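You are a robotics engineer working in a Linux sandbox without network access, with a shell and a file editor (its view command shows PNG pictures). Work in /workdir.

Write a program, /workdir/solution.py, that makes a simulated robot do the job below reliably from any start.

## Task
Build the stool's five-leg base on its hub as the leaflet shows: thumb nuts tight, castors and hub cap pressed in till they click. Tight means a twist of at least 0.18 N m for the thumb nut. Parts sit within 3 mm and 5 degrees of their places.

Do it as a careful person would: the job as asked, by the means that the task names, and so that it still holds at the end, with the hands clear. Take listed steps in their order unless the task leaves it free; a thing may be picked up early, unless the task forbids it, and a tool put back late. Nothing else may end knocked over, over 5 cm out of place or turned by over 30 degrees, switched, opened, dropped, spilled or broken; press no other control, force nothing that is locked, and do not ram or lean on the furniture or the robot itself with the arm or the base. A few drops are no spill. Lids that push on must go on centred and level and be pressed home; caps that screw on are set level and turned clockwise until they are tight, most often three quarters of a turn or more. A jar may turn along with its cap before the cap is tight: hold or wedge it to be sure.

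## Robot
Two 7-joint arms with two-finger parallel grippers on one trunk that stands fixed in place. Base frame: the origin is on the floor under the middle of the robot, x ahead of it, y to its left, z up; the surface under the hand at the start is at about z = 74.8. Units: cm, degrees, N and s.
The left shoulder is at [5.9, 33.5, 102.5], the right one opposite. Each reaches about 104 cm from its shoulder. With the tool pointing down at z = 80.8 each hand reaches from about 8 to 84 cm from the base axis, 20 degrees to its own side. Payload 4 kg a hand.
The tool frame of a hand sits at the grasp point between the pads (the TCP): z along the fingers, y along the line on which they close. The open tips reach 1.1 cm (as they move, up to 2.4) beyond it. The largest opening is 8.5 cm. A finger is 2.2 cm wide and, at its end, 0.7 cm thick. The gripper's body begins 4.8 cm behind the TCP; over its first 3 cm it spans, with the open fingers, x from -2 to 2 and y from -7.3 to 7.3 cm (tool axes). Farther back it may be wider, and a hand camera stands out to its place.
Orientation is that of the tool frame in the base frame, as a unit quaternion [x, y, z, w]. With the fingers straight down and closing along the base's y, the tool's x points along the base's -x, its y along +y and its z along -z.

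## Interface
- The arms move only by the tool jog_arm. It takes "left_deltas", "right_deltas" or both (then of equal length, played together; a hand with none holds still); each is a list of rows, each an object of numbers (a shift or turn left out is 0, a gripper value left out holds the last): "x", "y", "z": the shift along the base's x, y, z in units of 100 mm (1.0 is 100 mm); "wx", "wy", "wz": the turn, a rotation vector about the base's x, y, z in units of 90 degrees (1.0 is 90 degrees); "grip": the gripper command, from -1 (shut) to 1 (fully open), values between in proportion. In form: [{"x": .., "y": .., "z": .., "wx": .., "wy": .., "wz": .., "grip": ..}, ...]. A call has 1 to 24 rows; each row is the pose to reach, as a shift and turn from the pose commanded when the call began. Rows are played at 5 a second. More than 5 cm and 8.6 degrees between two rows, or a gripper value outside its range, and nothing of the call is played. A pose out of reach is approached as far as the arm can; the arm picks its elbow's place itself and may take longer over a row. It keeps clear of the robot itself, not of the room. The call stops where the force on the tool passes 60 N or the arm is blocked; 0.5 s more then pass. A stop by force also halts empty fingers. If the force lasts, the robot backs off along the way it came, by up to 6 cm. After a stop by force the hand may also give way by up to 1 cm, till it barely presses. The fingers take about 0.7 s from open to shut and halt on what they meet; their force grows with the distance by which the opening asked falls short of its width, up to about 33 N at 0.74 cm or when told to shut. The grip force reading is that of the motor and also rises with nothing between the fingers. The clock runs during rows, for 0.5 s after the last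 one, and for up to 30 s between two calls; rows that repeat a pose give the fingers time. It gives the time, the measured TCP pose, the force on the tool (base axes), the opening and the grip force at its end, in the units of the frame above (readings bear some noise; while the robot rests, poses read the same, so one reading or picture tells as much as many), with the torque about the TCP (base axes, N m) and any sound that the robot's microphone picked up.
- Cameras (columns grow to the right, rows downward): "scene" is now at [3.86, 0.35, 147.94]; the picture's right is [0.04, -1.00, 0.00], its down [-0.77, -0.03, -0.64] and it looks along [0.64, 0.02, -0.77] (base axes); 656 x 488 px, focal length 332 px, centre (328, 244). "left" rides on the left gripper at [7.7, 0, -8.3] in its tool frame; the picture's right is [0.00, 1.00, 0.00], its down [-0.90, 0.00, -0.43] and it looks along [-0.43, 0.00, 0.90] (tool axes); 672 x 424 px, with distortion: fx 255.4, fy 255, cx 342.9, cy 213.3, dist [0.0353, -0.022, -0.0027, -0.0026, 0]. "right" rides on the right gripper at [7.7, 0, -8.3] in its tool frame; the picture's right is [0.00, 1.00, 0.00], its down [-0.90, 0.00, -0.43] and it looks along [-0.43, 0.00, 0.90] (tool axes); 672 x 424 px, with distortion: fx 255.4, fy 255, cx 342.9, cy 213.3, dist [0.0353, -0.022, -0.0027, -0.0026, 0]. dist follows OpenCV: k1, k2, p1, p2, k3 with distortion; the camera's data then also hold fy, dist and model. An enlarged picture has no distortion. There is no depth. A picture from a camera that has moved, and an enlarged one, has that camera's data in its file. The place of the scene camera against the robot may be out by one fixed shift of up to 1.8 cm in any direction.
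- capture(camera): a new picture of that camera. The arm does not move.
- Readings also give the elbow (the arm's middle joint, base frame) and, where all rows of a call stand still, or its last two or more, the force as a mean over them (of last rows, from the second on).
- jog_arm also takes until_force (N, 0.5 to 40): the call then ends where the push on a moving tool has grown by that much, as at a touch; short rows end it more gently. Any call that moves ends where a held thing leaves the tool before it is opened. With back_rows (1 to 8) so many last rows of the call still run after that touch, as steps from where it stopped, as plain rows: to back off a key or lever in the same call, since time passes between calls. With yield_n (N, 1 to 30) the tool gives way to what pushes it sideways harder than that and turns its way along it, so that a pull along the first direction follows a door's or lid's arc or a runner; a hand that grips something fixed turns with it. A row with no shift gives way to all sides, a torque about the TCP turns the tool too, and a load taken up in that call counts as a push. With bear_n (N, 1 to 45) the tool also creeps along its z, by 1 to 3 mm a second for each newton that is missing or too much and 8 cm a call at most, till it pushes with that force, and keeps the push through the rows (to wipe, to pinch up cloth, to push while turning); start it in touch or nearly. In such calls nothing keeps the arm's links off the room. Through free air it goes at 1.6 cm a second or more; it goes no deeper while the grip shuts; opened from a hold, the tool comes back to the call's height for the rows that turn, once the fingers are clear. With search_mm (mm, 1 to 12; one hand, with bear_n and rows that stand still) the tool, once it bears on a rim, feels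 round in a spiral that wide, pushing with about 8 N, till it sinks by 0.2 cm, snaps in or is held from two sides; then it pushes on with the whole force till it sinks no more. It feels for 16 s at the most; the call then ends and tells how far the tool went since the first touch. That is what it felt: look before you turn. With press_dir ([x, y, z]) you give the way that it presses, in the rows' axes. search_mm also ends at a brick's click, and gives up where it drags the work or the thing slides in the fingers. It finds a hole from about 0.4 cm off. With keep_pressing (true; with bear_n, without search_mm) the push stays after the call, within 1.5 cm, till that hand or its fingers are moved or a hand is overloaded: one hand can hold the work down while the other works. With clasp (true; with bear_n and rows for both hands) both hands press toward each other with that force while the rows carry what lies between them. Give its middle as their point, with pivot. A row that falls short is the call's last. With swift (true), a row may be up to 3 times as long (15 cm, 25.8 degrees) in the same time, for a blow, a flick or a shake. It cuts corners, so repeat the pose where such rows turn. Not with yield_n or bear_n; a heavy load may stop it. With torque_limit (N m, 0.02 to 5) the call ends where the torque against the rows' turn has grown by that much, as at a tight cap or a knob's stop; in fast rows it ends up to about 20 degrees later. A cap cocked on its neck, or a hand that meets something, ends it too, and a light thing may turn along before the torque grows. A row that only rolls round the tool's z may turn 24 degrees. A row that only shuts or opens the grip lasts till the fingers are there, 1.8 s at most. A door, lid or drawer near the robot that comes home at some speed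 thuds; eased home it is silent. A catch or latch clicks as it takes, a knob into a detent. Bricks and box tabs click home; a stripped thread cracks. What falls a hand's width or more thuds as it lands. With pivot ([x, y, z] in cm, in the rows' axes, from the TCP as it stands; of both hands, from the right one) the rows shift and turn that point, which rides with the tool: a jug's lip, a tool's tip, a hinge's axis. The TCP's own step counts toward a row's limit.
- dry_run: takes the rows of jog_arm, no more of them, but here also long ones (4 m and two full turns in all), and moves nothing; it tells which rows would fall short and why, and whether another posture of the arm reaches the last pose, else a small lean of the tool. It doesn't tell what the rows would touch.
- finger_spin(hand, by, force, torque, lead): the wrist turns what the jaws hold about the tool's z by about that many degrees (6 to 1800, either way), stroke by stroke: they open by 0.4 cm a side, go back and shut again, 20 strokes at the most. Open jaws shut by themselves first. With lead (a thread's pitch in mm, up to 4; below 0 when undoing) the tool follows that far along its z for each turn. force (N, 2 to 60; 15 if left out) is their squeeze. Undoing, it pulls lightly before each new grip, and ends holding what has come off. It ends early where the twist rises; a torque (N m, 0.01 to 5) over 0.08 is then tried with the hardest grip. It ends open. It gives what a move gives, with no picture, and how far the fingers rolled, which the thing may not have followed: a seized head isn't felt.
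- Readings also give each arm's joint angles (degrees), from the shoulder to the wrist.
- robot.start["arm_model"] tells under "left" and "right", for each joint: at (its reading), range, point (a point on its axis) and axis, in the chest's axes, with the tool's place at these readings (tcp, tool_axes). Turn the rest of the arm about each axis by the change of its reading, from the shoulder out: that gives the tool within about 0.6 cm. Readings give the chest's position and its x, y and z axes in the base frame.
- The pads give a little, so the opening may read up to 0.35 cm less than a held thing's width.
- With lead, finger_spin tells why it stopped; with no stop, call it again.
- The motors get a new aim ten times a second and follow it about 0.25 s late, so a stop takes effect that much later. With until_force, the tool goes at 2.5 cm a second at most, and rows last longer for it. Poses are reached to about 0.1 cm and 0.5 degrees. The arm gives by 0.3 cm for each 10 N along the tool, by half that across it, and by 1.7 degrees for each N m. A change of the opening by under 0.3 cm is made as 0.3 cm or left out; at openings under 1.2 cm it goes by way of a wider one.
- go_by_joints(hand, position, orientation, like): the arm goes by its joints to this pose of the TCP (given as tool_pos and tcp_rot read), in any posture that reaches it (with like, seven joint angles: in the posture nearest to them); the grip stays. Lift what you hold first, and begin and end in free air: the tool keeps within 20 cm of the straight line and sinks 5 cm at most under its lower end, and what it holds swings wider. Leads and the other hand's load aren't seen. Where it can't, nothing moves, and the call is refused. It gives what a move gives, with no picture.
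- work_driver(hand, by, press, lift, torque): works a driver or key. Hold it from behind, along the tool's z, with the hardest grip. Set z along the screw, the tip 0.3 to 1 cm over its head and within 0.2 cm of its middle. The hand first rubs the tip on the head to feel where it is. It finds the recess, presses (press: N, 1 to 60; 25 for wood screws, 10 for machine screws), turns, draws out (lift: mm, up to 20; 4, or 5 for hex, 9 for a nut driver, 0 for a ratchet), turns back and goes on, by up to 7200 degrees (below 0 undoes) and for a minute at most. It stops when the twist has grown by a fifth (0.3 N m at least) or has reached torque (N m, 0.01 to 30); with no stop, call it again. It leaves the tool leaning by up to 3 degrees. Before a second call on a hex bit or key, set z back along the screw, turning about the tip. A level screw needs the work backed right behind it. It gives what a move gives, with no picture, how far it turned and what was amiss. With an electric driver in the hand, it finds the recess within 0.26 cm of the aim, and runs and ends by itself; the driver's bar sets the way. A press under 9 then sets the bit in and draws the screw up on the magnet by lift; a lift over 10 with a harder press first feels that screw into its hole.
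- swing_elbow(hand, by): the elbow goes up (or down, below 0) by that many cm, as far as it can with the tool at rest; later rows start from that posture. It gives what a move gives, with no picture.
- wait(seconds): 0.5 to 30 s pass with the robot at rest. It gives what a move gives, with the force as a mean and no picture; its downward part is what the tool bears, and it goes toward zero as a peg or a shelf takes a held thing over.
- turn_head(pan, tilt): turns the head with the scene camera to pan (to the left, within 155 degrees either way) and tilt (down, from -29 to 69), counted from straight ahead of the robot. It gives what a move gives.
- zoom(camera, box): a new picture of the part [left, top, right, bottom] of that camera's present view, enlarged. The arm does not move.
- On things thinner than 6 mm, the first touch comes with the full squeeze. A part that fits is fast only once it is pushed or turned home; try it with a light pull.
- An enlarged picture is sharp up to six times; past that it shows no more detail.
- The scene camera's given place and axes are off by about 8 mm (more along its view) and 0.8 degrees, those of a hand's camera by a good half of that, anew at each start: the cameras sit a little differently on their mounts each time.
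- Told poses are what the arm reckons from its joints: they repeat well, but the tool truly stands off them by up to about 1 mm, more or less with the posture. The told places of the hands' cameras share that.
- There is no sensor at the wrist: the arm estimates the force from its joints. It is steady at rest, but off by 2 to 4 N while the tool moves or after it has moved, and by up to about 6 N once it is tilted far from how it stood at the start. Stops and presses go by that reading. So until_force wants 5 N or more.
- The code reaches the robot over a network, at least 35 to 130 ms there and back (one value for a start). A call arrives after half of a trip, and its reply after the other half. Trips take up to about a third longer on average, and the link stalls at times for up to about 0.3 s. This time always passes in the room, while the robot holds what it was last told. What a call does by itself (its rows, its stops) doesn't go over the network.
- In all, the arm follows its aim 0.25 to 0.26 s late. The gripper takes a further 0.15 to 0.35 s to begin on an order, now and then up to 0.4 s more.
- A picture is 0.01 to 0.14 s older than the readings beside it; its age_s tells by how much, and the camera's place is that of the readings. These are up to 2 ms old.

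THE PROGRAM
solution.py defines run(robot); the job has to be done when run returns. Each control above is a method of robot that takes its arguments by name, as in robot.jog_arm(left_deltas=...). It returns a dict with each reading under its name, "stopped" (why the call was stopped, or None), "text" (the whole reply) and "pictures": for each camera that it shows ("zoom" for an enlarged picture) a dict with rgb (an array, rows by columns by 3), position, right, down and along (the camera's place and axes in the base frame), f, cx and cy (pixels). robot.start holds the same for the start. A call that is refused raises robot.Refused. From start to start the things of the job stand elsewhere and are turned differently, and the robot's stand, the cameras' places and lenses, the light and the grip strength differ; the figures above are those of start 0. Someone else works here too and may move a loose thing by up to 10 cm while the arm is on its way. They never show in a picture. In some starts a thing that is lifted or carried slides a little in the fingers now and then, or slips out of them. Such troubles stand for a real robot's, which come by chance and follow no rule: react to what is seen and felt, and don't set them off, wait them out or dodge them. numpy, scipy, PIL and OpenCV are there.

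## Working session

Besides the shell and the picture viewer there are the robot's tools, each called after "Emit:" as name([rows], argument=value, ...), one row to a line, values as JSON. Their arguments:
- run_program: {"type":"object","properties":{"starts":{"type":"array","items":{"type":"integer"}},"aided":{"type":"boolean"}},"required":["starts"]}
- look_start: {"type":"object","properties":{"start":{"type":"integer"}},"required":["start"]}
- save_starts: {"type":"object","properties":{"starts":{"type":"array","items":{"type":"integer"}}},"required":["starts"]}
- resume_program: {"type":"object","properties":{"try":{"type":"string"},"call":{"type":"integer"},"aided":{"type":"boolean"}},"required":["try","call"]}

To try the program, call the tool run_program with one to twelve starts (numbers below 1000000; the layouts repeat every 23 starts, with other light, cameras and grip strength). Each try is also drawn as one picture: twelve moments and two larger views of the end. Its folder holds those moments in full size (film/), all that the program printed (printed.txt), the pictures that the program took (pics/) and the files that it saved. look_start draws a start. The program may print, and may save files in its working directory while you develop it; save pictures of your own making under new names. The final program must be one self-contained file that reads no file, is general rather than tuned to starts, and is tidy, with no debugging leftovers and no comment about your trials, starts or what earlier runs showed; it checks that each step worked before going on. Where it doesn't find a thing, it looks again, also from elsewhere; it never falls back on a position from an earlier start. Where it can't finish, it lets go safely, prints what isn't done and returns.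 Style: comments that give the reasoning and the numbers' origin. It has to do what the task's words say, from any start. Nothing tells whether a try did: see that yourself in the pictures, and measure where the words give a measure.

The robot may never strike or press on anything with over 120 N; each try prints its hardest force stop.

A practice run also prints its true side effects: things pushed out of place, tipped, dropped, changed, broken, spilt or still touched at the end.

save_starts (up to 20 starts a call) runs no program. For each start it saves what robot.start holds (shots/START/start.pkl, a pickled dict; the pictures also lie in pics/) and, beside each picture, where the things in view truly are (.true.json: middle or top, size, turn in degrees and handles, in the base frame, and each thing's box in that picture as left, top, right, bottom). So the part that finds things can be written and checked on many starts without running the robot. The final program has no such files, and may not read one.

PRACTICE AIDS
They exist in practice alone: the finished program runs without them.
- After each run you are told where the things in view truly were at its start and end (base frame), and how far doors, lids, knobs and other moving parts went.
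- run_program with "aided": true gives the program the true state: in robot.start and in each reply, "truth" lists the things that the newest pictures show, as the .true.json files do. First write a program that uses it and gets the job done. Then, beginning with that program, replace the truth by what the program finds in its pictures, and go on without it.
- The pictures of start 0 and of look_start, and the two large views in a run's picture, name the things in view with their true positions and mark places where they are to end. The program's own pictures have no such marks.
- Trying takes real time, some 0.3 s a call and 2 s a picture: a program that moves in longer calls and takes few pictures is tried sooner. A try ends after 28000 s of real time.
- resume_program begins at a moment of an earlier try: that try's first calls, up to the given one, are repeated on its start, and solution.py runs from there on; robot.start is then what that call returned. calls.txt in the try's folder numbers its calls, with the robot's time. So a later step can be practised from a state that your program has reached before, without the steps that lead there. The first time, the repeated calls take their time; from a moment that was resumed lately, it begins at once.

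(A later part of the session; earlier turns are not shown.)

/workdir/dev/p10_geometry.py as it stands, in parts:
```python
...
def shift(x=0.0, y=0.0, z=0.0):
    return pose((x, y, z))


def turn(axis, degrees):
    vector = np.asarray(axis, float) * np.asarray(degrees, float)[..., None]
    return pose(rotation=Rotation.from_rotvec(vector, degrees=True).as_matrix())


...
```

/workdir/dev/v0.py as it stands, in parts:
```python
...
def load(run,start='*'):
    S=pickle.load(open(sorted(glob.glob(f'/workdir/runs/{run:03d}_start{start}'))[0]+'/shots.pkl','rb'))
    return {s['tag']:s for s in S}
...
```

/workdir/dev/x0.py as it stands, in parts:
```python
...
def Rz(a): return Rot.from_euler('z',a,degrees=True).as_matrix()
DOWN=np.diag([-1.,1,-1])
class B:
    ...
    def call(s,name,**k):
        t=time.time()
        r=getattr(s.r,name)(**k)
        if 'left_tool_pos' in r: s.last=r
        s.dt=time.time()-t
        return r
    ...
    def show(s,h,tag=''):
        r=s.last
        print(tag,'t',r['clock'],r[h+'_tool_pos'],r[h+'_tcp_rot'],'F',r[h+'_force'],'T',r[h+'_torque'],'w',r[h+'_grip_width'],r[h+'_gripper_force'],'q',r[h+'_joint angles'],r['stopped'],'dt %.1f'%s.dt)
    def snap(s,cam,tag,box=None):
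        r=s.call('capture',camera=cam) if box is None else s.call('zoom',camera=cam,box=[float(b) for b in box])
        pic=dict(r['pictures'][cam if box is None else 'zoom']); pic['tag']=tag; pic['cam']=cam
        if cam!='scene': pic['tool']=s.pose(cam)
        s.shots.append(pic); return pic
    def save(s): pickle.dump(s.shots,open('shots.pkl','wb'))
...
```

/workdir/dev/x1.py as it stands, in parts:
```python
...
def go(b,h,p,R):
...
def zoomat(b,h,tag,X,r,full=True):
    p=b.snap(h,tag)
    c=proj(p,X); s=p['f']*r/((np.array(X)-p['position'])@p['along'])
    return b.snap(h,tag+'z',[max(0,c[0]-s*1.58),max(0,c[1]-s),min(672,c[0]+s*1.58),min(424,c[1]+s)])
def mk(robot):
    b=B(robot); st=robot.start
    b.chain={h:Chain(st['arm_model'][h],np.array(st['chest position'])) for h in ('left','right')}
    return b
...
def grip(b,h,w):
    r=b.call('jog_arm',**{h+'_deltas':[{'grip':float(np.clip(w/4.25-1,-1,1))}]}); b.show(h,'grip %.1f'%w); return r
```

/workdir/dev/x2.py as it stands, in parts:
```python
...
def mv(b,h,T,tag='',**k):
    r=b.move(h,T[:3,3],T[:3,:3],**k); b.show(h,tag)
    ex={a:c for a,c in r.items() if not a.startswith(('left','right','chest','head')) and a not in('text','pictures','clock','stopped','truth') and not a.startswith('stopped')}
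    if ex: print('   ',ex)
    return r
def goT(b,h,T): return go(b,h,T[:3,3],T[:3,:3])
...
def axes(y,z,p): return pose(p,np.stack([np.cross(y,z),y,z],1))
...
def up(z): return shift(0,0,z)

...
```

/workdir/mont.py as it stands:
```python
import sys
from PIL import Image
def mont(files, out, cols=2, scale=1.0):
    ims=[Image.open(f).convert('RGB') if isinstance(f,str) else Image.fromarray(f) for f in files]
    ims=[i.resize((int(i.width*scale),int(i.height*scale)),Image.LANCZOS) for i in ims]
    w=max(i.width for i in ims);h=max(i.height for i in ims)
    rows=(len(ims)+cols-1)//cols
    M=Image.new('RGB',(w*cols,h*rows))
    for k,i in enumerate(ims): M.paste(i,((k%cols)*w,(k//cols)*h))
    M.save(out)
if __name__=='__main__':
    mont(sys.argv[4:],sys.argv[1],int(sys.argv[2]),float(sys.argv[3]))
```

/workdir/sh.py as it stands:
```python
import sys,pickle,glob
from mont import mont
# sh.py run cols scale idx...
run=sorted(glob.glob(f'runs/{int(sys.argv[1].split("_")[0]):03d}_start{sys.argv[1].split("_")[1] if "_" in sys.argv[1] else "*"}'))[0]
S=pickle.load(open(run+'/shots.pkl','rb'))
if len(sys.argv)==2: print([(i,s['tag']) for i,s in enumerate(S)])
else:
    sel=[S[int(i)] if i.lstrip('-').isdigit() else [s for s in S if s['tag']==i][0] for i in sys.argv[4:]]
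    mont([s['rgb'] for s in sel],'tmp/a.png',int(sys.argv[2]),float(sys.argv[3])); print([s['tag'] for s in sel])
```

```bash
cd /workdir; python sh.py 9; ls runs/009_start0 runs/009_start0/film; cat runs/009_start0/log.txt | cut -c1-220 | head -70; cat solution.py | tail -60
```

```text
[(0, 'rpre'), (1, 'rprez'), (2, 'rpred'), (3, 'r'), (4, 'rz'), (5, 'rd'), (6, 'r2'), (7, 'r2z'), (8, 'r2d'), (9, 'rend'), (10, 'rendz'), (11, 'rendd'), (12, 'n3'), (13, 'n3z'), (14, 'n3d'), (15, 'n3end'), (16, 'n3endz'), (17, 'n3endd'), (18, 'cpre'), (19, 'cprez'), (20, 'cpred'), (21, 'c'), (22, 'cz'), (23, 'cd'), (24, 'cend'), (25, 'cendz'), (26, 'cendd'), (27, 'p'), (28, 'pz'), (29, 'pd'), (30, 'pend'), (31, 'pendz'), (32, 'pendd'), (33, 'g1')]
runs/009_start0:
calls.txt
film
film.png
log.txt
pics
printed.txt
shots.pkl
solution.py

runs/009_start0/film:
00_281s.png
01_297s.png
02_319s.png
03_344s.png
04_363s.png
05_385s.png
06_385s.png
07_408s.png
08_477s.png
09_503s.png
10_531s.png
11_546s.png
grip 7.5 [41.12, -34.36, 88.03] F [-1.0, -1.9, -1.8] T [0.44, -0.13, -0.1] w 7.57 
fit rpre [ 0.08  0.04 -0.07 -0.06 -0.25 -0.66]
down [41.14, -34.49, 78.03] F [-0.4, 0.5, -0.4] T [-0.03, -0.12, -0.04] w 7.57 
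grip 0.0 [41.14, -34.5, 78.04] F [-0.8, 1.1, -0.8] T [-0.2, -0.2, -0.03] w 5.72 
lifted [41.17, -34.43, 89.9] F [-0.1, -1.1, 0.4] T [0.43, -0.03, 0.0] w 0.88 stopped in row 3 (right hand): the held thing left the tool; the comma
low [41.07, -34.37, 80.04] F [-0.2, -0.7, -0.8] T [0.21, -0.04, -0.04] w 0.0 
high [41.12, -34.44, 88.11] F [1.1, -0.5, -1.9] T [0.28, 0.13, -0.14] w 0.0 
fit r [ 0.23  0.05 -0.14 -0.62 -0.66  1.24]
over [49.89, 4.5, 90.59] F [1.1, -1.3, -0.6] T [0.17, 0.11, -0.15] w 0.0 
fit r2 [ 0.18 -0.03 -0.19  0.06 -1.29 -0.91]
   rest [ 0.03  0.01  2.13  0.03 -0.   -0.26]
ins [49.76, 4.39, 82.46] F [-2.4, 1.3, 0.0] T [-0.06, -0.25, 0.06] w 0.0 
   rest [ 0.   -0.05 -0.34 -0.19 -0.01  0.21]
grip 7.5 [49.8, 4.41, 82.47] F [-0.7, 0.5, 0.0] T [0.05, -0.11, -0.12] w 7.52 
fit rend [ 0.05 -0.04  0.03 -0.84  1.95  0.2 ]
grip 4.5 [54.28, -30.17, 88.45] F [-2.1, 0.1, -3.6] T [0.24, -0.37, -0.04] w 4.51 
down [54.33, -30.24, 78.42] F [-1.1, -0.2, -0.8] T [0.07, -0.23, -0.13] w 4.51 
grip 0.0 [54.33, -30.23, 78.43] F [-0.9, -0.2, -0.8] T [0.07, -0.21, -0.14] w 2.6 
[41.5, 39.9, 1.1, 85.6, -0.5, 54.4, 154.2]
fit n3 [-0.01 -0.03  0.11 -0.03 -0.09  9.94]
ins [45.84, 1.48, 84.8] F [-1.5, -2.1, -2.6] T [0.33, -0.09, 0.08] w 2.55 stopped in row 5 (right hand): the force on the tool changed by as muc
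   rest [-0.01 -0.    0.87 -0.25 -0.33  9.86]
turn [45.84, 1.48, 84.8] F [-2.2, -1.4, -3.2] T [0.16, -0.18, -0.05] w 2.55 
{'stopped': None, 'clock': 352.5, "right joints allow a turn about the tool's z of": [100.0, -350.0]} 2.965684652328491 -82.5
   rest [ 0.02  0.03  0.87  0.04 -0.23 88.27]
turn [45.8, 1.54, 84.67] F [-4.2, -1.5, -2.2] T [0.22, -0.05, 0.08] w 2.53 
{'stopped': None, 'clock': 363.2, "right joints allow a turn about the tool's z of": [100.0, -350.0]} 3.0188331604003906 -85.0
   rest [-0.02  0.13  0.74  0.44 -0.71 87.7 ]
turn [45.79, 1.49, 84.66] F [-3.1, -2.1, -1.3] T [0.07, 0.05, 0.01] w 2.6 
{'stopped': None, 'clock': 374.0, "right joints allow a turn about the tool's z of": [90.0, -350.0]} 2.841409206390381 -87.4
   rest [-0.03  0.06  0.73  0.18 -0.47 87.86]
turn [45.8, 1.52, 84.52] F [-4.4, 0.2, -3.1] T [0.13, -0.24, -0.03] w 2.6 
{'stopped': None, 'clock': 384.8, "right joints allow a turn about the tool's z of": [90.0, -350.0]} 3.977846622467041 -89.5
   rest [-0.03  0.12  0.59  0.7  -0.7  87.7 ]
turn [45.79, 1.46, 84.44] F [-0.3, -2.8, -3.1] T [-0.14, 0.03, -0.15] w 2.64 
{'stopped': None, 'clock': 395.6, "right joints allow a turn about the tool's z of": [90.0, -350.0]} 3.3507206439971924 -87.6
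   rest [-0.03  0.01  0.51  0.04 -0.23 87.7 ]
turn [45.79, 1.47, 84.37] F [-1.6, -1.0, 0.1] T [0.06, -0.13, -0.01] w 2.6 stopped in row 13 (right hand): the torque grew by the amount asked; t
{'stopped': 'stopped in row 13 (right hand): the torque grew by the amount asked; the commanded pose is now the measured one', 'clock': 408.3, "right joints allow a turn about the tool's z of": [100.0, -350.0], 'stopped 
   rest [-0.03  0.03  0.44  0.18 -0.35 89.24]
spin [45.79, 1.43, 84.24] F [1.3, -0.1, -4.9] T [0.25, 0.21, -0.16] w 3.92 the twist at the wrist rose to the torque asked for
   rest [ -0.04   0.02   0.31   0.37  -0.63 118.04]
{'stopped': 'the twist at the wrist rose to the torque asked for', 'clock': 477.4, 'fingers rolled': 736.0, 'strokes': 6}
grip 4.0 [45.79, 1.43, 84.24] F [1.0, -0.1, -5.1] T [0.24, 0.17, -0.16] w 3.92 
fit n3end [ 0.22 -0.37  1.   -0.   -0.03  0.03]
grip 6.0 [42.77, -19.28, 91.13] F [0.2, 2.0, -1.5] T [-0.11, 0.09, -0.22] w 6.01 
fit cpre [ 0.03 -0.06  0.04 -0.66  0.23 -0.03]
down [42.73, -19.24, 81.16] F [0.6, 1.2, -0.6] T [0.04, 0.11, -0.06] w 6.01 
grip 0.0 [42.72, -19.24, 81.15] F [0.9, 1.0, -1.3] T [0.08, 0.16, -0.05] w 4.4 
fit c [ 0.08  0.06 -0.04 -0.13  3.08 -0.25]
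   rest [-0.03 -0.    2.39 -0.28 -0.36 -0.04]
ins [34.43, -6.75, 84.1] F [-0.1, -0.1, -1.0] T [0.03, -0.06, -0.04] w 4.4 stopped in row 9 (right hand): the force on the tool changed by as muc
   rest [-0.01  0.06  0.24  0.    0.15  0.08]
press [34.4, -6.72, 84.03] F [-3.3, -3.6, 14.5] T [0.1, -0.18, 0.04] w 4.4 
    {}
   rest [-0.01  0.02  0.17  0.07  0.73 -0.03]
{'stopped': None, 'clock': 500.0, "right joints allow a turn about the tool's z of": [230.0, -250.0]}
press [34.32, -6.77, 83.81] F [-5.0, -5.1, 26.3] T [0.03, 0.17, -0.16] w 4.4 
    {'heard': 'snap'}
   rest [ 0.08  0.01 -0.05  0.04  0.62 -0.03]
{'stopped': None, 'clock': 501.7, "right joints allow a turn about the tool's z of": [230.0, -250.0], 'heard': 'snap'}
press [34.4, -6.71, 83.42] F [-4.2, -4.6, 31.6] T [0.01, 0.08, -0.1] w 4.4 
    {}
   rest [-0.02  0.01 -0.44 -0.    0.51  0.08]
{'stopped': None, 'clock': 503.5, "right joints allow a turn about the tool's z of": [230.0, -250.0]}
press [34.51, -6.66, 81.95] F [-2.9, -2.8, 37.4] T [-0.06, -0.12, -0.03] w 4.4 
    {}
   rest [-0.14  0.03 -1.91  0.07  0.73  0.08]
{'stopped': None, 'clock': 505.2, "right joints allow a turn about the tool's z of": [230.0, -240.0]}
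pull [34.51, -6.66, 81.96] F [-0.3, -1.3, 27.7] T [-0.04, 0.02, -0.04] w 4.4 
def ex(r): return {a:c for a,c in r.items() if not a.startswith(('left_','right_','chest','head')) and a not in('text','pictures','truth')}
def run(robot):
    b=mk2(robot); h='right'
    T=shift(41.1,-34.4,75.6)@turn(EZ,-52); Tg=HUB[h]@shift(0,0,2.4)
    G=axes(EY,-EZ,[0,0,.45+2.02])
    G=pick(b,h,'ring',T,[G],Tg,7.5,'r',8); b.show(h,'lifted')
    mv(b,h,up(2)@T@G,'low'); mv(b,h,up(10)@T@G,'high')
    G=inverse(fitv(b,h,'ring',tool(b,h)@inverse(G),'r',8))@tool(b,h)
    mv(b,h,up(8)@Tg@G,'over'); mv(b,h,up(2.5)@Tg@G)
    G=inverse(fitv(b,h,'ring',tool(b,h)@inverse(G),'r2',8))@tool(b,h)
    mv(b,h,up(2.0)@Tg@G); rest(b,h,Tg,G)
    mv(b,h,up(-.3)@Tg@G,'ins',step=.3,until_force=6); rest(b,h,Tg,G)
    if (tool(b,h)@inverse(G))[2,3]>Tg[2,3]+.5:
        press(b,h,'search',bear_n=8,search_mm=4); rest(b,h,Tg,G)
    grip(b,h,7.5); mv(b,h,up(11)@Tg@G); fitv(b,h,'ring',Tg,'rend',8)
    for k,(x,y,z) in zip((3,),((54.3,-30.2,74.8),)):
        T=shift(x,y,z); Tg=HUB[h]@turn(EZ,72*k)@shift(5.2,0,2.8)@turn(EZ,-72*k)
        G=axes(EY,-EZ,[0,0,1.25+2.4])@turn(EZ,-15)
        G=pick(b,h,'nut',T,[G],Tg,4.5,f'n{k}',2.5,False)
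        goT(b,h,up(8)@Tg@G); mv(b,h,up(1.5)@Tg@G); print(b.last['right_joint angles'])
        G=inverse(fitv(b,h,'nut',tool(b,h)@inverse(G),f'n{k}',2.5,sig=(.03,.05)))@tool(b,h)
        W=Tg@G; W[:3,:3]=tool(b,h)[:3,:3]
        mv(b,h,up(1.3)@W); mv(b,h,up(-.3)@W,'ins',step=.2,until_force=5); rest(b,h,Tg,G)
        for i in range(9):
            r=b.call('jog_arm',right_deltas=[{'grip':-1}]+[{'wz':-j*23.5/90,'z':-j*23.5/360*.01,'grip':-1} for j in range(1,13)],torque_limit=0.15); b.show(h,'turn'); print(ex(r),b.dt,b.last['right_joint angles'][6]); rest(b,h,Tg,G)
            if r['stopped']: break
            r=b.call('jog_arm',right_deltas=[{'grip':-.1}]+[{'wz':j*23.5/90,'grip':-.1} for j in range(1,13)])
        r=b.call('finger_spin',hand=h,by=1800,lead=1.0,torque=0.25,force=15); b.show(h,'spin'); rest(b,h,Tg,G); print(ex(r))
        grip(b,h,4); mv(b,h,up(8)@tool(b,h)); fitv(b,h,'nut',Tg,f'n{k}end',3,sig=(.03,.05))
    T=shift(51.628,-20.067,74)@turn(EZ,-.347)@shift(-7.7,0,3.26)@turn(EZ,148)@shift(1.7,0,2.85)
    Tg=HUB[h]@turn(EZ,216)@shift(18+1.7,0,2.4+2.85)
    G=axes(-EY,-EZ,[-.3,0,1.0]); 
    if G[0,0]>0: G=G@turn(EZ,180)
    G=pick(b,h,'castor',T,[G],Tg,6,'c',5)
    goT(b,h,up(8)@Tg@G); mv(b,h,up(2.5)@Tg@G)
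    G=inverse(fitv(b,h,'castor',tool(b,h)@inverse(G),'c',5))@tool(b,h)
    mv(b,h,up(2.3)@Tg@G); rest(b,h,Tg,G)
    mv(b,h,up(-.3)@Tg@G,'ins',step=.3,until_force=6); rest(b,h,Tg,G)
    for f in (15,25,35,44):
        r=press(b,h,'press',6,bear_n=f); rest(b,h,Tg,G); print(ex(r))
        if 'click' in r['text']: break
    mv(b,h,up(.4)@tool(b,h),'pull',step=.1,until_force=8); rest(b,h,Tg,G)
    mv(b,h,tool(b,h)@shift(-1.4,0,0)@turn(EZ,0)@shift(1.4,0,0),'swivel')
    grip(b,h,6); mv(b,h,up(8)@Tg@G); fitv(b,h,'castor',Tg,'cend',5)
    T=shift(72.6,-12.05,74); Tg=HUB[h]@shift(0,0,3.95-.87)
    G=axes(EY,-EZ,[0,0,.95+2.17])@turn(EZ,90)
    G=pick(b,h,'cap',T,[G],Tg,6.5,'p',4,False)
    goT(b,h,up(8)@Tg@G); mv(b,h,up(1.5)@Tg@G)
    G=inverse(fitv(b,h,'cap',tool(b,h)@inverse(G),'p',4,sig=(.03,.05)))@tool(b,h)
    W=Tg@G; W[:3,:3]=tool(b,h)[:3,:3]
    mv(b,h,up(1.2)@W); mv(b,h,up(-.3)@W,'ins',step=.2,until_force=6); rest(b,h,Tg,G)
    for f in (15,25,35,44):
        r=press(b,h,'press',6,bear_n=f); rest(b,h,Tg,G); print(ex(r))
        if 'click' in r['text']: break
    grip(b,h,6); mv(b,h,up(8)@W); fitv(b,h,'cap',Tg,'pend',5)
    R=np.array([[0,0,1.],[1,0,0],[0,1,0]]).T
    for i,R in enumerate((Rz(-90)@DOWN@Ry(-50),Rz(-180)@DOWN@Rx(50),Rz(-180)@DOWN@Rx(-50))):
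        if go(b,h,[48,0,102],R):
            p=b.snap('scene',f'g{i}',[230,100,480,290]); p['other']=tool(b,h)
    b.save()
```

View /workdir/start0/pics/000_scene.png

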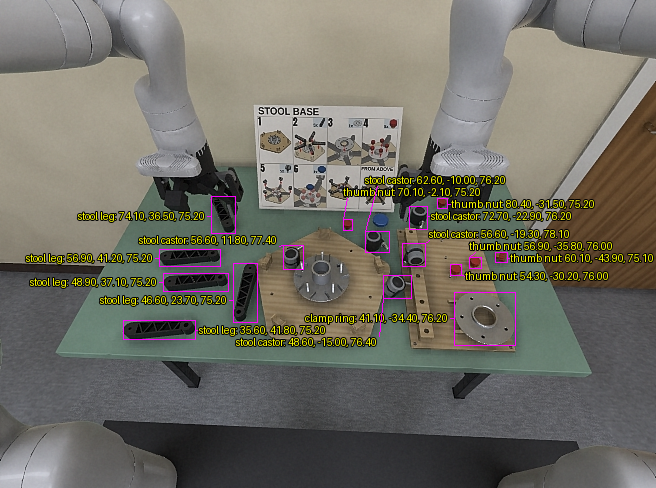

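```bash
cd /workdir; python sh.py 9 3 0.8 rpre r g1 cd cendd pd; cat runs/009_start0/log.txt | cut -c1-200 | tail -32
```

```text
['rpre', 'r', 'g1', 'cd', 'cendd', 'pd']
{'stopped': None, 'clock': 505.2, "right joints allow a turn about the tool's z of": [230.0, -240.0]}
pull [34.51, -6.66, 81.96] F [-0.3, -1.3, 27.7] T [-0.04, 0.02, -0.04] w 4.4 
   rest [-0.14  0.03 -1.9   0.07  0.73  0.08]
swivel [34.51, -6.66, 81.96] F [-0.1, -1.4, 26.2] T [0.15, -0.02, -0.09] w 4.4 
grip 6.0 [34.48, -6.69, 81.98] F [0.3, 1.6, 0.3] T [-0.01, -0.08, 0.06] w 6.01 
fit cend [-0.08 -0.01  0.04 -0.22  0.68  0.03]
grip 6.5 [72.62, -12.1, 87.08] F [-0.9, 1.1, -1.5] T [-0.07, -0.16, -0.13] w 6.49 
down [72.53, -12.0, 77.14] F [-0.2, 0.9, -0.4] T [0.17, 0.02, -0.01] w 6.49 
grip 0.0 [72.54, -12.01, 77.18] F [-0.3, 1.7, -1.3] T [-0.06, -0.14, -0.08] w 4.64 
fit p [ 0.01 -0.01  0.01 -0.11 -0.05 -0.  ]
ins [50.05, 4.5, 84.1] F [0.0, 0.0, -1.6] T [0.0, 0.11, 0.01] w 4.64 stopped in row 8 (right hand): the force on the tool changed by as muc
   rest [-0.02  0.02  0.33 -0.11 -0.21  0.  ]
press [50.02, 4.51, 83.96] F [-4.5, -3.0, 14.4] T [0.0, 0.15, 0.0] w 4.64 
    {'heard': 'snap'}
   rest [-0.04  0.04  0.19 -0.03 -0.29  0.16]
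{'stopped': None, 'clock': 532.9, "right joints allow a turn about the tool's z of": [260.0, -160.0], 'heard': 'snap'}
press [50.02, 4.51, 83.96] F [-7.6, -5.5, 23.7] T [-0.08, 0.3, -0.05] w 4.64 
    {}
   rest [-0.05  0.04  0.19  0.05 -0.21  0.  ]
{'stopped': None, 'clock': 534.7, "right joints allow a turn about the tool's z of": [260.0, -160.0]}
press [50.02, 4.55, 83.73] F [-9.9, -7.8, 34.7] T [-0.17, 0.68, 0.03] w 4.64 
    {}
   rest [-0.05  0.09 -0.04  0.21 -0.05  0.  ]
{'stopped': None, 'clock': 536.4, "right joints allow a turn about the tool's z of": [260.0, -160.0]}
press [50.02, 4.55, 83.73] F [-12.5, -10.5, 44.2] T [-0.23, 0.78, 0.09] w 4.64 
    {}
   rest [-0.05  0.09 -0.04  0.21 -0.05  0.  ]
{'stopped': None, 'clock': 538.2, "right joints allow a turn about the tool's z of": [260.0, -160.0]}
grip 6.0 [50.04, 4.54, 83.75] F [1.6, 0.5, -1.5] T [0.14, 0.32, 0.02] w 6.01 
fit pend [ 0.05  0.03  0.33 -1.29 -2.33 -4.35]
refused it found no way there; nothing moved [ 57.  70.  41.  12.   5. 134.  63.] 8.712750003730968e-16 -16.706601045842632
refused it found no way there; nothing moved [ 56.  70.  34.  12.  11. 134. -29.] 1.5202705959909604e-15 -16.752383867819447
```

View /workdir/tmp/a.png

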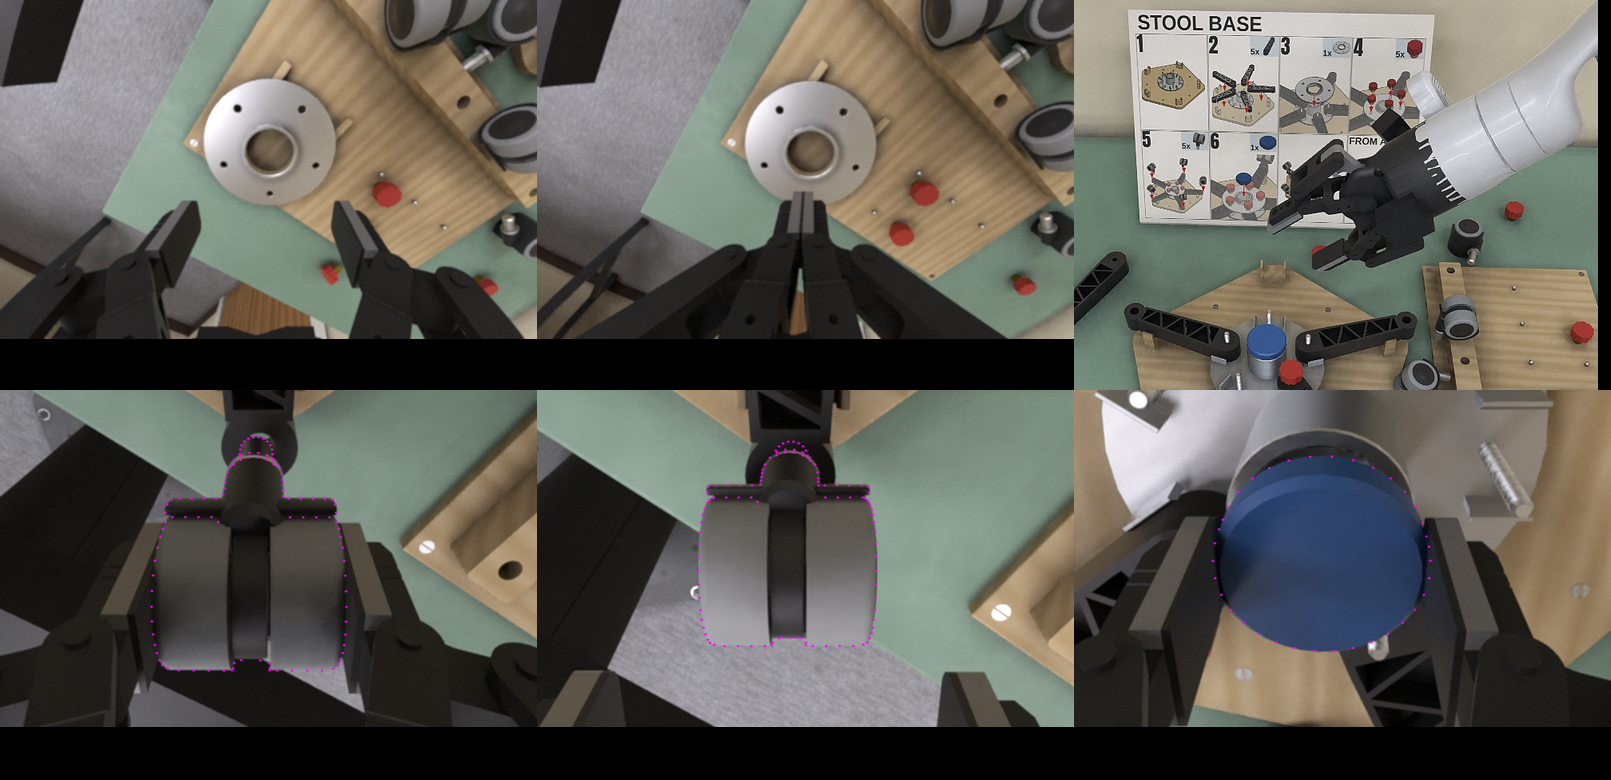

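```bash
cd /workdir; cat > tmp/e10.py <<'EOF'
def run(robot):
    t0=time.time()
    b=mk(robot); h='right'
    go(b,h,[35,-50,105],Rz(-60)@DOWN); go(b,'left',[30,55,105],Rz(90)@DOWN)
    b.call('turn_head',pan=0,tilt=50)
    r=b.call('capture',camera='scene'); b.snap('scene','full')
    for j,y in enumerate((130,255)):
        for i,x in enumerate((20,150,285,420)): b.snap('scene',f't{j}{i}',[x,y,x+216,y+160])
    tr=r['truth']; print([ (k,type(v)) for k,v in (tr[0].items() if isinstance(tr,list) else tr.items())])
    b.shots.append(dict(tag='truth',truth=tr))
    things=tr if isinstance(tr,list) else tr.get('scene',tr)
    ring=[t for t in things if 'ring' in t['name']][0]; print(ring)
    c=np.array(ring.get('middle') or ring.get('centre') or ring.get('center'))
    T=shift(c[0],c[1],75.6)
    for name,dz,step in (('slow',0.05,.4),('fast',0.05,4.5),('deep',-0.1,1.5),('mid',0.05,1.5)):
        G=axes(EY,-EZ,[0,0,.4+dz+1.955])@turn(EZ,70)
        W=T@G
        if name=='slow': goT(b,h,up(10)@W); zoomat(b,h,'pre',c,8)
        grip(b,h,7.5); mv(b,h,W,'down',step=1.5,until_force=8); grip(b,h,0)
        b.call('wait',seconds=.5); b.show(h,'wait')
        r=mv(b,h,up(3)@W,name,step=step); b.call('wait',seconds=.5); b.show(h,'wait')
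        if not r['stopped']:
            b.snap(h,name)
            mv(b,h,up(8)@W,'high',step=step); mv(b,h,shift(0,-6,8)@W,'side'); mv(b,h,up(8)@W,'back'); zoomat(b,h,name+'2',c+[0,0,8],8)
            mv(b,h,up(.1)@W,'put',step=1.5)
        grip(b,h,7.5); mv(b,h,up(5)@W)
    b.save(); print('real',t0,time.time())
EOF
cat dev/x0.py dev/k0.py dev/x1.py dev/x2.py tmp/e10.py > solution.py; python - <<'EOF'
import json,glob
d=json.load(open(glob.glob('/workdir/shots/1/pics/*scene*.true.json')[0])); print(str(d)[:600])
for s in range(12):
    d=json.load(open(glob.glob(f'/workdir/shots/{s}/pics/*scene*.true.json')[0])); L=d if isinstance(d,list) else d['things']
    print(s,[ {k:v for k,v in t.items() if k not in('box','size','name')} for t in L if 'ring' in t['name']])
EOF
```

```text
{'time_s': 0.0, 'things': [{'name': 'stool leg', 'centre': [36.2, 25.6, 75.2], 'size': [15.8, 3.2, 2.4], 'yaw': 51.0, 'tilt': 0, 'foot_top_z': [74.0, 76.4], 'box': [190, 274, 239, 310]}, {'name': 'stool leg', 'centre': [39.8, 10.2, 75.2], 'size': [15.8, 3.2, 2.4], 'yaw': -160.0, 'tilt': 0, 'foot_top_z': [74.0, 76.4], 'box': [257, 249, 286, 299]}, {'name': 'stool leg', 'centre': [47.9, 27.2, 75.2], 'size': [15.8, 3.2, 2.4], 'yaw': -77.0, 'tilt': 0, 'foot_top_z': [74.0, 76.4], 'box': [182, 242, 240, 268]}, {'name': 'stool leg', 'centre': [66.0, 8.0, 75.2], 'size': [15.8, 3.2, 2.4], 'yaw': 106.0,
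0 [{'centre': [41.1, -34.4, 76.2], 'yaw': -70.0, 'tilt': 0, 'foot_top_z': [75.6, 76.8]}]
1 [{'centre': [44.9, -43.4, 76.2], 'yaw': -63.0, 'tilt': 7, 'foot_top_z': [74.5, 77.8]}]
2 [{'centre': [36.2, -38.0, 76.2], 'yaw': -70.0, 'tilt': 0, 'foot_top_z': [75.6, 76.7]}]
3 [{'centre': [42.2, -34.1, 76.2], 'yaw': -70.0, 'tilt': 0, 'foot_top_z': [75.6, 76.7]}]
4 [{'centre': [47.0, -25.3, 76.2], 'yaw': -93.0, 'tilt': 0, 'foot_top_z': [75.6, 76.7]}]
5 [{'centre': [52.1, -39.1, 76.2], 'yaw': -69.0, 'tilt': 0, 'foot_top_z': [75.6, 76.7]}]
6 [{'centre': [36.9, -38.6, 76.2], 'yaw': -69.0, 'tilt': 0, 'foot_top_z': [75.6, 76.7]}]
7 [{'centre': [51.9, -21.3, 76.2], 'yaw': -72.0, 'tilt': 0, 'foot_top_z': [75.6, 76.7]}]
8 [{'centre': [41.3, -35.2, 76.2], 'yaw': -65.0, 'tilt': 0, 'foot_top_z': [75.6, 76.7]}]
9 [{'centre': [46.2, -38.0, 76.2], 'yaw': -70.0, 'tilt': 0, 'foot_top_z': [75.6, 76.7]}]
10 [{'centre': [51.6, -35.9, 76.2], 'yaw': -64.0, 'tilt': 0, 'foot_top_z': [75.6, 76.7]}]
11 [{'centre': [51.6, -37.1, 76.2], 'yaw': -71.0, 'tilt': 0, 'foot_top_z': [75.6, 76.7]}]
```

```bash
cd /workdir; python - <<'EOF'
s=open('tmp/e10.py').read()
s=s.replace("""    tr=r['truth']; print([ (k,type(v)) for k,v in (tr[0].items() if isinstance(tr,list) else tr.items())])
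""","""    tr=r['truth']; print(type(tr), list(tr)[:3] if isinstance(tr,dict) else '')
""").replace("things=tr if isinstance(tr,list) else tr.get('scene',tr)","things=tr\n    while isinstance(things,dict): things=things.get('things') or things.get('scene')")
open('tmp/e10.py','w').write(s)
EOF
cat dev/x0.py dev/k0.py dev/x1.py dev/x2.py tmp/e10.py > solution.py
```

```text
(no output)
```

Emit:
run_program(starts=[3,8,9], aided=true)

```text
start 3: the program ran to its end; ended at 78 s after 76 calls; force stops 0; side effects: none; picture: runs/010_start3/film.png
truly, at the start (base frame, cm): stool leg middle [37.3, 27.7, 75.2], turned 92.0 degrees; stool leg middle [43.5, 33.4, 75.2], turned -86.0 degrees; stool leg middle [64.9, 46.6, 75.2], turned 104.0 degrees; stool leg middle [56.6, 28.9, 75.2], turned -35.0 degrees; stool leg middle [73.5, 34.0, 75.2], turned -90.0 degrees; clamp ring middle [42.2, -34.1, 76.2], turned -70.0 degrees; thumb nut middle [69.2, -30.2, 76.0], turned -108.0 degrees; stool castor middle [34.8, -15.6, 76.8], turned -127.0 degrees; thumb nut middle [68.4, -39.5, 76.0], turned 102.0 degrees; stool castor middle [41.5, 1.4, 77.4], turned -42.0 degrees; thumb nut middle [72.2, 3.5, 75.2], turned 101.0 degrees; stool castor middle [43.6, 10.8, 77.4], turned -78.0 degrees; thumb nut middle [81.1, -21.3, 75.2], turned -130.0 degrees; stool castor middle [65.1, -11.0, 76.2], turned -20.0 degrees; thumb nut middle [72.6, -16.4, 75.2], turned 81.0 degrees; stool castor middle [47.6, -9.9, 77.4], turned -124.0 degrees
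truly, at the end (base frame, cm): stool leg middle [37.3, 27.7, 75.2], turned 92.0 degrees; stool leg middle [43.5, 33.4, 75.2], turned -86.0 degrees; stool leg middle [64.9, 46.6, 75.2], turned 104.0 degrees; stool leg middle [56.6, 28.9, 75.2], turned -35.0 degrees; stool leg middle [73.5, 34.0, 75.2], turned -90.0 degrees; clamp ring middle [42.2, -34.2, 76.2], turned -71.0 degrees; thumb nut middle [69.2, -30.2, 76.0], turned -108.0 degrees; stool castor middle [34.8, -15.6, 76.8], turned -127.0 degrees; thumb nut middle [68.4, -39.5, 76.0], turned 102.0 degrees; stool castor middle [41.5, 1.4, 77.4], turned -42.0 degrees; thumb nut middle [72.2, 3.5, 75.2], turned 101.0 degrees; stool castor middle [43.6, 10.8, 77.4], turned -78.0 degrees; thumb nut middle [81.1, -21.3, 75.2], turned -130.0 degrees; stool castor middle [65.1, -11.0, 76.2], turned -20.0 degrees; thumb nut middle [72.6, -16.4, 75.2], turned 81.0 degrees; stool castor middle [47.6, -9.9, 77.4], turned -124.0 degrees

start 8: the program ran to its end; ended at 86 s after 76 calls; force stops 0; side effects: none; picture: runs/010_start8/film.png
truly, at the start (base frame, cm): stool leg middle [37.2, 29.9, 75.2], turned -85.0 degrees; stool leg middle [44.1, 36.0, 75.2], turned -93.0 degrees; stool leg middle [55.0, 37.2, 75.2], turned -86.0 degrees; stool leg middle [62.6, 37.2, 75.2], turned -87.0 degrees; stool leg middle [64.4, 21.1, 75.2], turned 23.0 degrees; clamp ring middle [41.3, -35.2, 76.2], turned -65.0 degrees; thumb nut middle [43.5, -53.4, 75.2], turned -93.0 degrees; stool castor middle [49.2, -14.1, 77.4], turned -59.0 degrees; thumb nut middle [37.6, -16.7, 75.2], turned 84.0 degrees; stool castor middle [66.9, -12.4, 76.8], turned 57.0 degrees; thumb nut middle [62.8, -31.3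, 76.0], turned -127.0 degrees; stool castor middle [41.2, -4.2, 77.4], turned 14.0 degrees; thumb nut middle [54.4, -50.0, 75.2], turned 100.0 degrees; stool castor middle [55.9, -30.6, 77.0], turned -176.0 degrees; thumb nut middle [73.0, -0.7, 75.2], turned 115.0 degrees; stool castor middle [61.6, 0.3, 77.4], turned -73.0 degrees
truly, at the end (base frame, cm): stool leg middle [37.2, 29.9, 75.2], turned -85.0 degrees; stool leg middle [44.1, 36.0, 75.2], turned -93.0 degrees; stool leg middle [55.0, 37.2, 75.2], turned -86.0 degrees; stool leg middle [62.6, 37.2, 75.2], turned -87.0 degrees; stool leg middle [64.4, 21.1, 75.2], turned 23.0 degrees; clamp ring middle [41.5, -35.3, 76.2], turned -65.0 degrees; thumb nut middle [43.5, -53.4, 75.2], turned -93.0 degrees; stool castor middle [49.2, -14.1, 77.4], turned -59.0 degrees; thumb nut middle [37.6, -16.7, 75.2], turned 84.0 degrees; stool castor middle [66.9, -12.4, 76.8], turned 57.0 degrees; thumb nut middle [62.8, -31.3, 76.0], turned -127.0 degrees; stool castor middle [41.2, -4.2, 77.4], turned 14.0 degrees; thumb nut middle [54.4, -50.0, 75.2], turned 100.0 degrees; stool castor middle [55.9, -30.6, 77.0], turned -176.0 degrees; thumb nut middle [73.0, -0.7, 75.2], turned 115.0 degrees; stool castor middle [61.6, 0.3, 77.4], turned -73.0 degrees

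start 9: the program ran to its end; ended at 83 s after 76 calls; force stops 0; side effects: none; picture: runs/010_start9/film.png
truly, at the start (base frame, cm): stool leg middle [38.9, 22.8, 75.2], turned -84.0 degrees; stool leg middle [45.2, 28.8, 75.2], turned 89.0 degrees; stool leg middle [53.2, 30.6, 75.2], turned -96.0 degrees; stool leg middle [64.7, 37.0, 75.2], turned -62.0 degrees; stool leg middle [74.4, 29.2, 75.2], turned 84.0 degrees; clamp ring middle [46.2, -38.0, 76.2], turned -70.0 degrees; thumb nut middle [84.2, -32.7, 75.2], turned -9.0 degrees; stool castor middle [44.4, -23.7, 78.1], turned -41.0 degrees; thumb nut middle [75.6, -18.0, 75.2], turned -25.0 degrees; stool castor middle [64.7, -10.6, 77.4], turned 87.0 degrees; thumb nut middle [67.3, -17.9, 75.2], turned 111.0 degrees; stool castor middle [79.5, -46.4, 76.2], turned 38.0 degrees; thumb nut middle [60.6, -28.3, 76.0], turned -98.0 degrees; stool castor middle [54.6, -9.1, 77.4], turned 52.0 degrees; thumb nut middle [68.7, -39.2, 76.0], turned 141.0 degrees; stool castor middle [66.3, -1.2, 77.4], turned 51.0 degrees
truly, at the end (base frame, cm): stool leg middle [38.9, 22.8, 75.2], turned -84.0 degrees; stool leg middle [45.2, 28.8, 75.2], turned 89.0 degrees; stool leg middle [53.2, 30.6, 75.2], turned -96.0 degrees; stool leg middle [64.7, 37.0, 75.2], turned -62.0 degrees; stool leg middle [74.4, 29.2, 75.2], turned 84.0 degrees; clamp ring middle [46.3, -38.1, 76.2], turned -70.0 degrees; thumb nut middle [84.2, -32.7, 75.2], turned -9.0 degrees; stool castor middle [44.4, -23.7, 78.1], turned -41.0 degrees; thumb nut middle [75.6, -18.0, 75.2], turned -25.0 degrees; stool castor middle [64.7, -10.6, 77.4], turned 87.0 degrees; thumb nut middle [67.3, -17.9, 75.2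], turned 111.0 degrees; stool castor middle [79.5, -46.4, 76.2], turned 38.0 degrees; thumb nut middle [60.6, -28.3, 76.0], turned -98.0 degrees; stool castor middle [54.6, -9.1, 77.4], turned 52.0 degrees; thumb nut middle [68.7, -39.2, 76.0], turned 141.0 degrees; stool castor middle [66.3, -1.2, 77.4], turned 51.0 degrees
```

```bash
cd /workdir; tail -qn1 runs/010_start*/log.txt; grep -hE "^(wait|slow|fast|deep|mid|high|side|back)" runs/010_start3/log.txt | cut -c1-150; grep -c left runs/010_start*/log.txt; python sh.py 10_9 3 0.8 full t00 t01 t02 t12 mid2z
```

```text
real 1798396245.7446244 1798396289.2041101
real 1798396245.7822013 1798396291.9091399
real 1798396245.7783666 1798396291.4727964
wait [42.18, -34.1, 78.03] F [0.1, 0.1, 3.1] T [-0.09, 0.27, 0.07] w 5.75 
slow [42.23, -34.12, 81.0] F [-0.3, 0.2, -5.3] T [0.07, -0.2, -0.05] w 5.75 
wait [42.2, -34.12, 80.96] F [-0.4, 0.0, -5.2] T [0.1, -0.21, -0.04] w 5.75 
high [42.23, -34.16, 86.09] F [-0.6, -0.1, -4.9] T [0.04, -0.26, 0.05] w 5.75 
side [42.17, -40.03, 85.94] F [0.9, 0.0, -4.5] T [0.06, 0.05, 0.09] w 5.75 
back [42.16, -34.16, 85.97] F [-0.3, -1.5, -4.1] T [0.3, -0.21, -0.05] w 5.75 
wait [42.23, -34.06, 77.97] F [-0.5, -1.1, 2.1] T [0.02, 0.17, -0.01] w 5.75 
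fast [42.23, -34.16, 81.01] F [0.1, 1.1, -4.7] T [-0.1, -0.07, 0.03] w 5.75 
wait [42.19, -34.16, 80.97] F [-0.4, 0.9, -4.8] T [-0.09, -0.13, 0.0] w 5.75 
high [42.18, -34.05, 86.11] F [0.7, 0.8, -4.9] T [-0.14, -0.03, 0.05] w 5.75 
side [42.21, -40.11, 85.89] F [0.9, 0.2, -4.3] T [0.05, 0.0, -0.01] w 5.75 
back [42.2, -34.05, 86.05] F [0.4, -0.1, -4.4] T [0.0, -0.09, 0.03] w 5.75 
wait [42.25, -34.13, 77.95] F [-0.9, -0.4, 1.6] T [0.09, -0.4, -0.1] w 5.75 
deep [42.21, -34.13, 80.78] F [0.8, 0.2, -5.2] T [-0.16, 0.05, 0.06] w 5.75 
wait [42.18, -34.12, 80.74] F [0.6, 0.3, -5.2] T [-0.16, 0.02, 0.05] w 5.75 
high [42.19, -34.06, 85.87] F [0.5, 0.5, -5.7] T [-0.04, -0.08, 0.07] w 5.75 
side [42.22, -40.14, 85.83] F [-0.2, 1.5, -4.0] T [-0.19, -0.13, -0.05] w 5.75 
back [42.13, -34.1, 85.85] F [0.1, 0.3, -4.3] T [-0.04, -0.06, 0.01] w 5.75 
wait [42.24, -34.1, 78.02] F [0.5, -0.4, 0.4] T [0.1, -0.11, 0.04] w 5.75 
mid [42.24, -34.08, 81.0] F [-0.1, 0.6, -3.8] T [-0.04, -0.09, 0.04] w 5.75 
wait [42.22, -34.08, 80.98] F [-0.1, 0.4, -3.0] T [-0.01, -0.11, 0.04] w 5.75 
high [42.16, -34.12, 86.02] F [0.7, 1.5, -4.1] T [-0.2, 0.03, 0.0] w 5.75 
side [42.19, -40.06, 85.94] F [0.4, 0.9, -3.9] T [-0.14, -0.06, 0.07] w 5.75 
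back [42.18, -34.14, 86.08] F [0.7, -0.3, -4.8] T [0.13, 0.05, 0.09] w 5.75 
runs/010_start3/log.txt:0
runs/010_start8/log.txt:0
runs/010_start9/log.txt:0
['full', 't00', 't01', 't02', 't12', 'mid2z']
```

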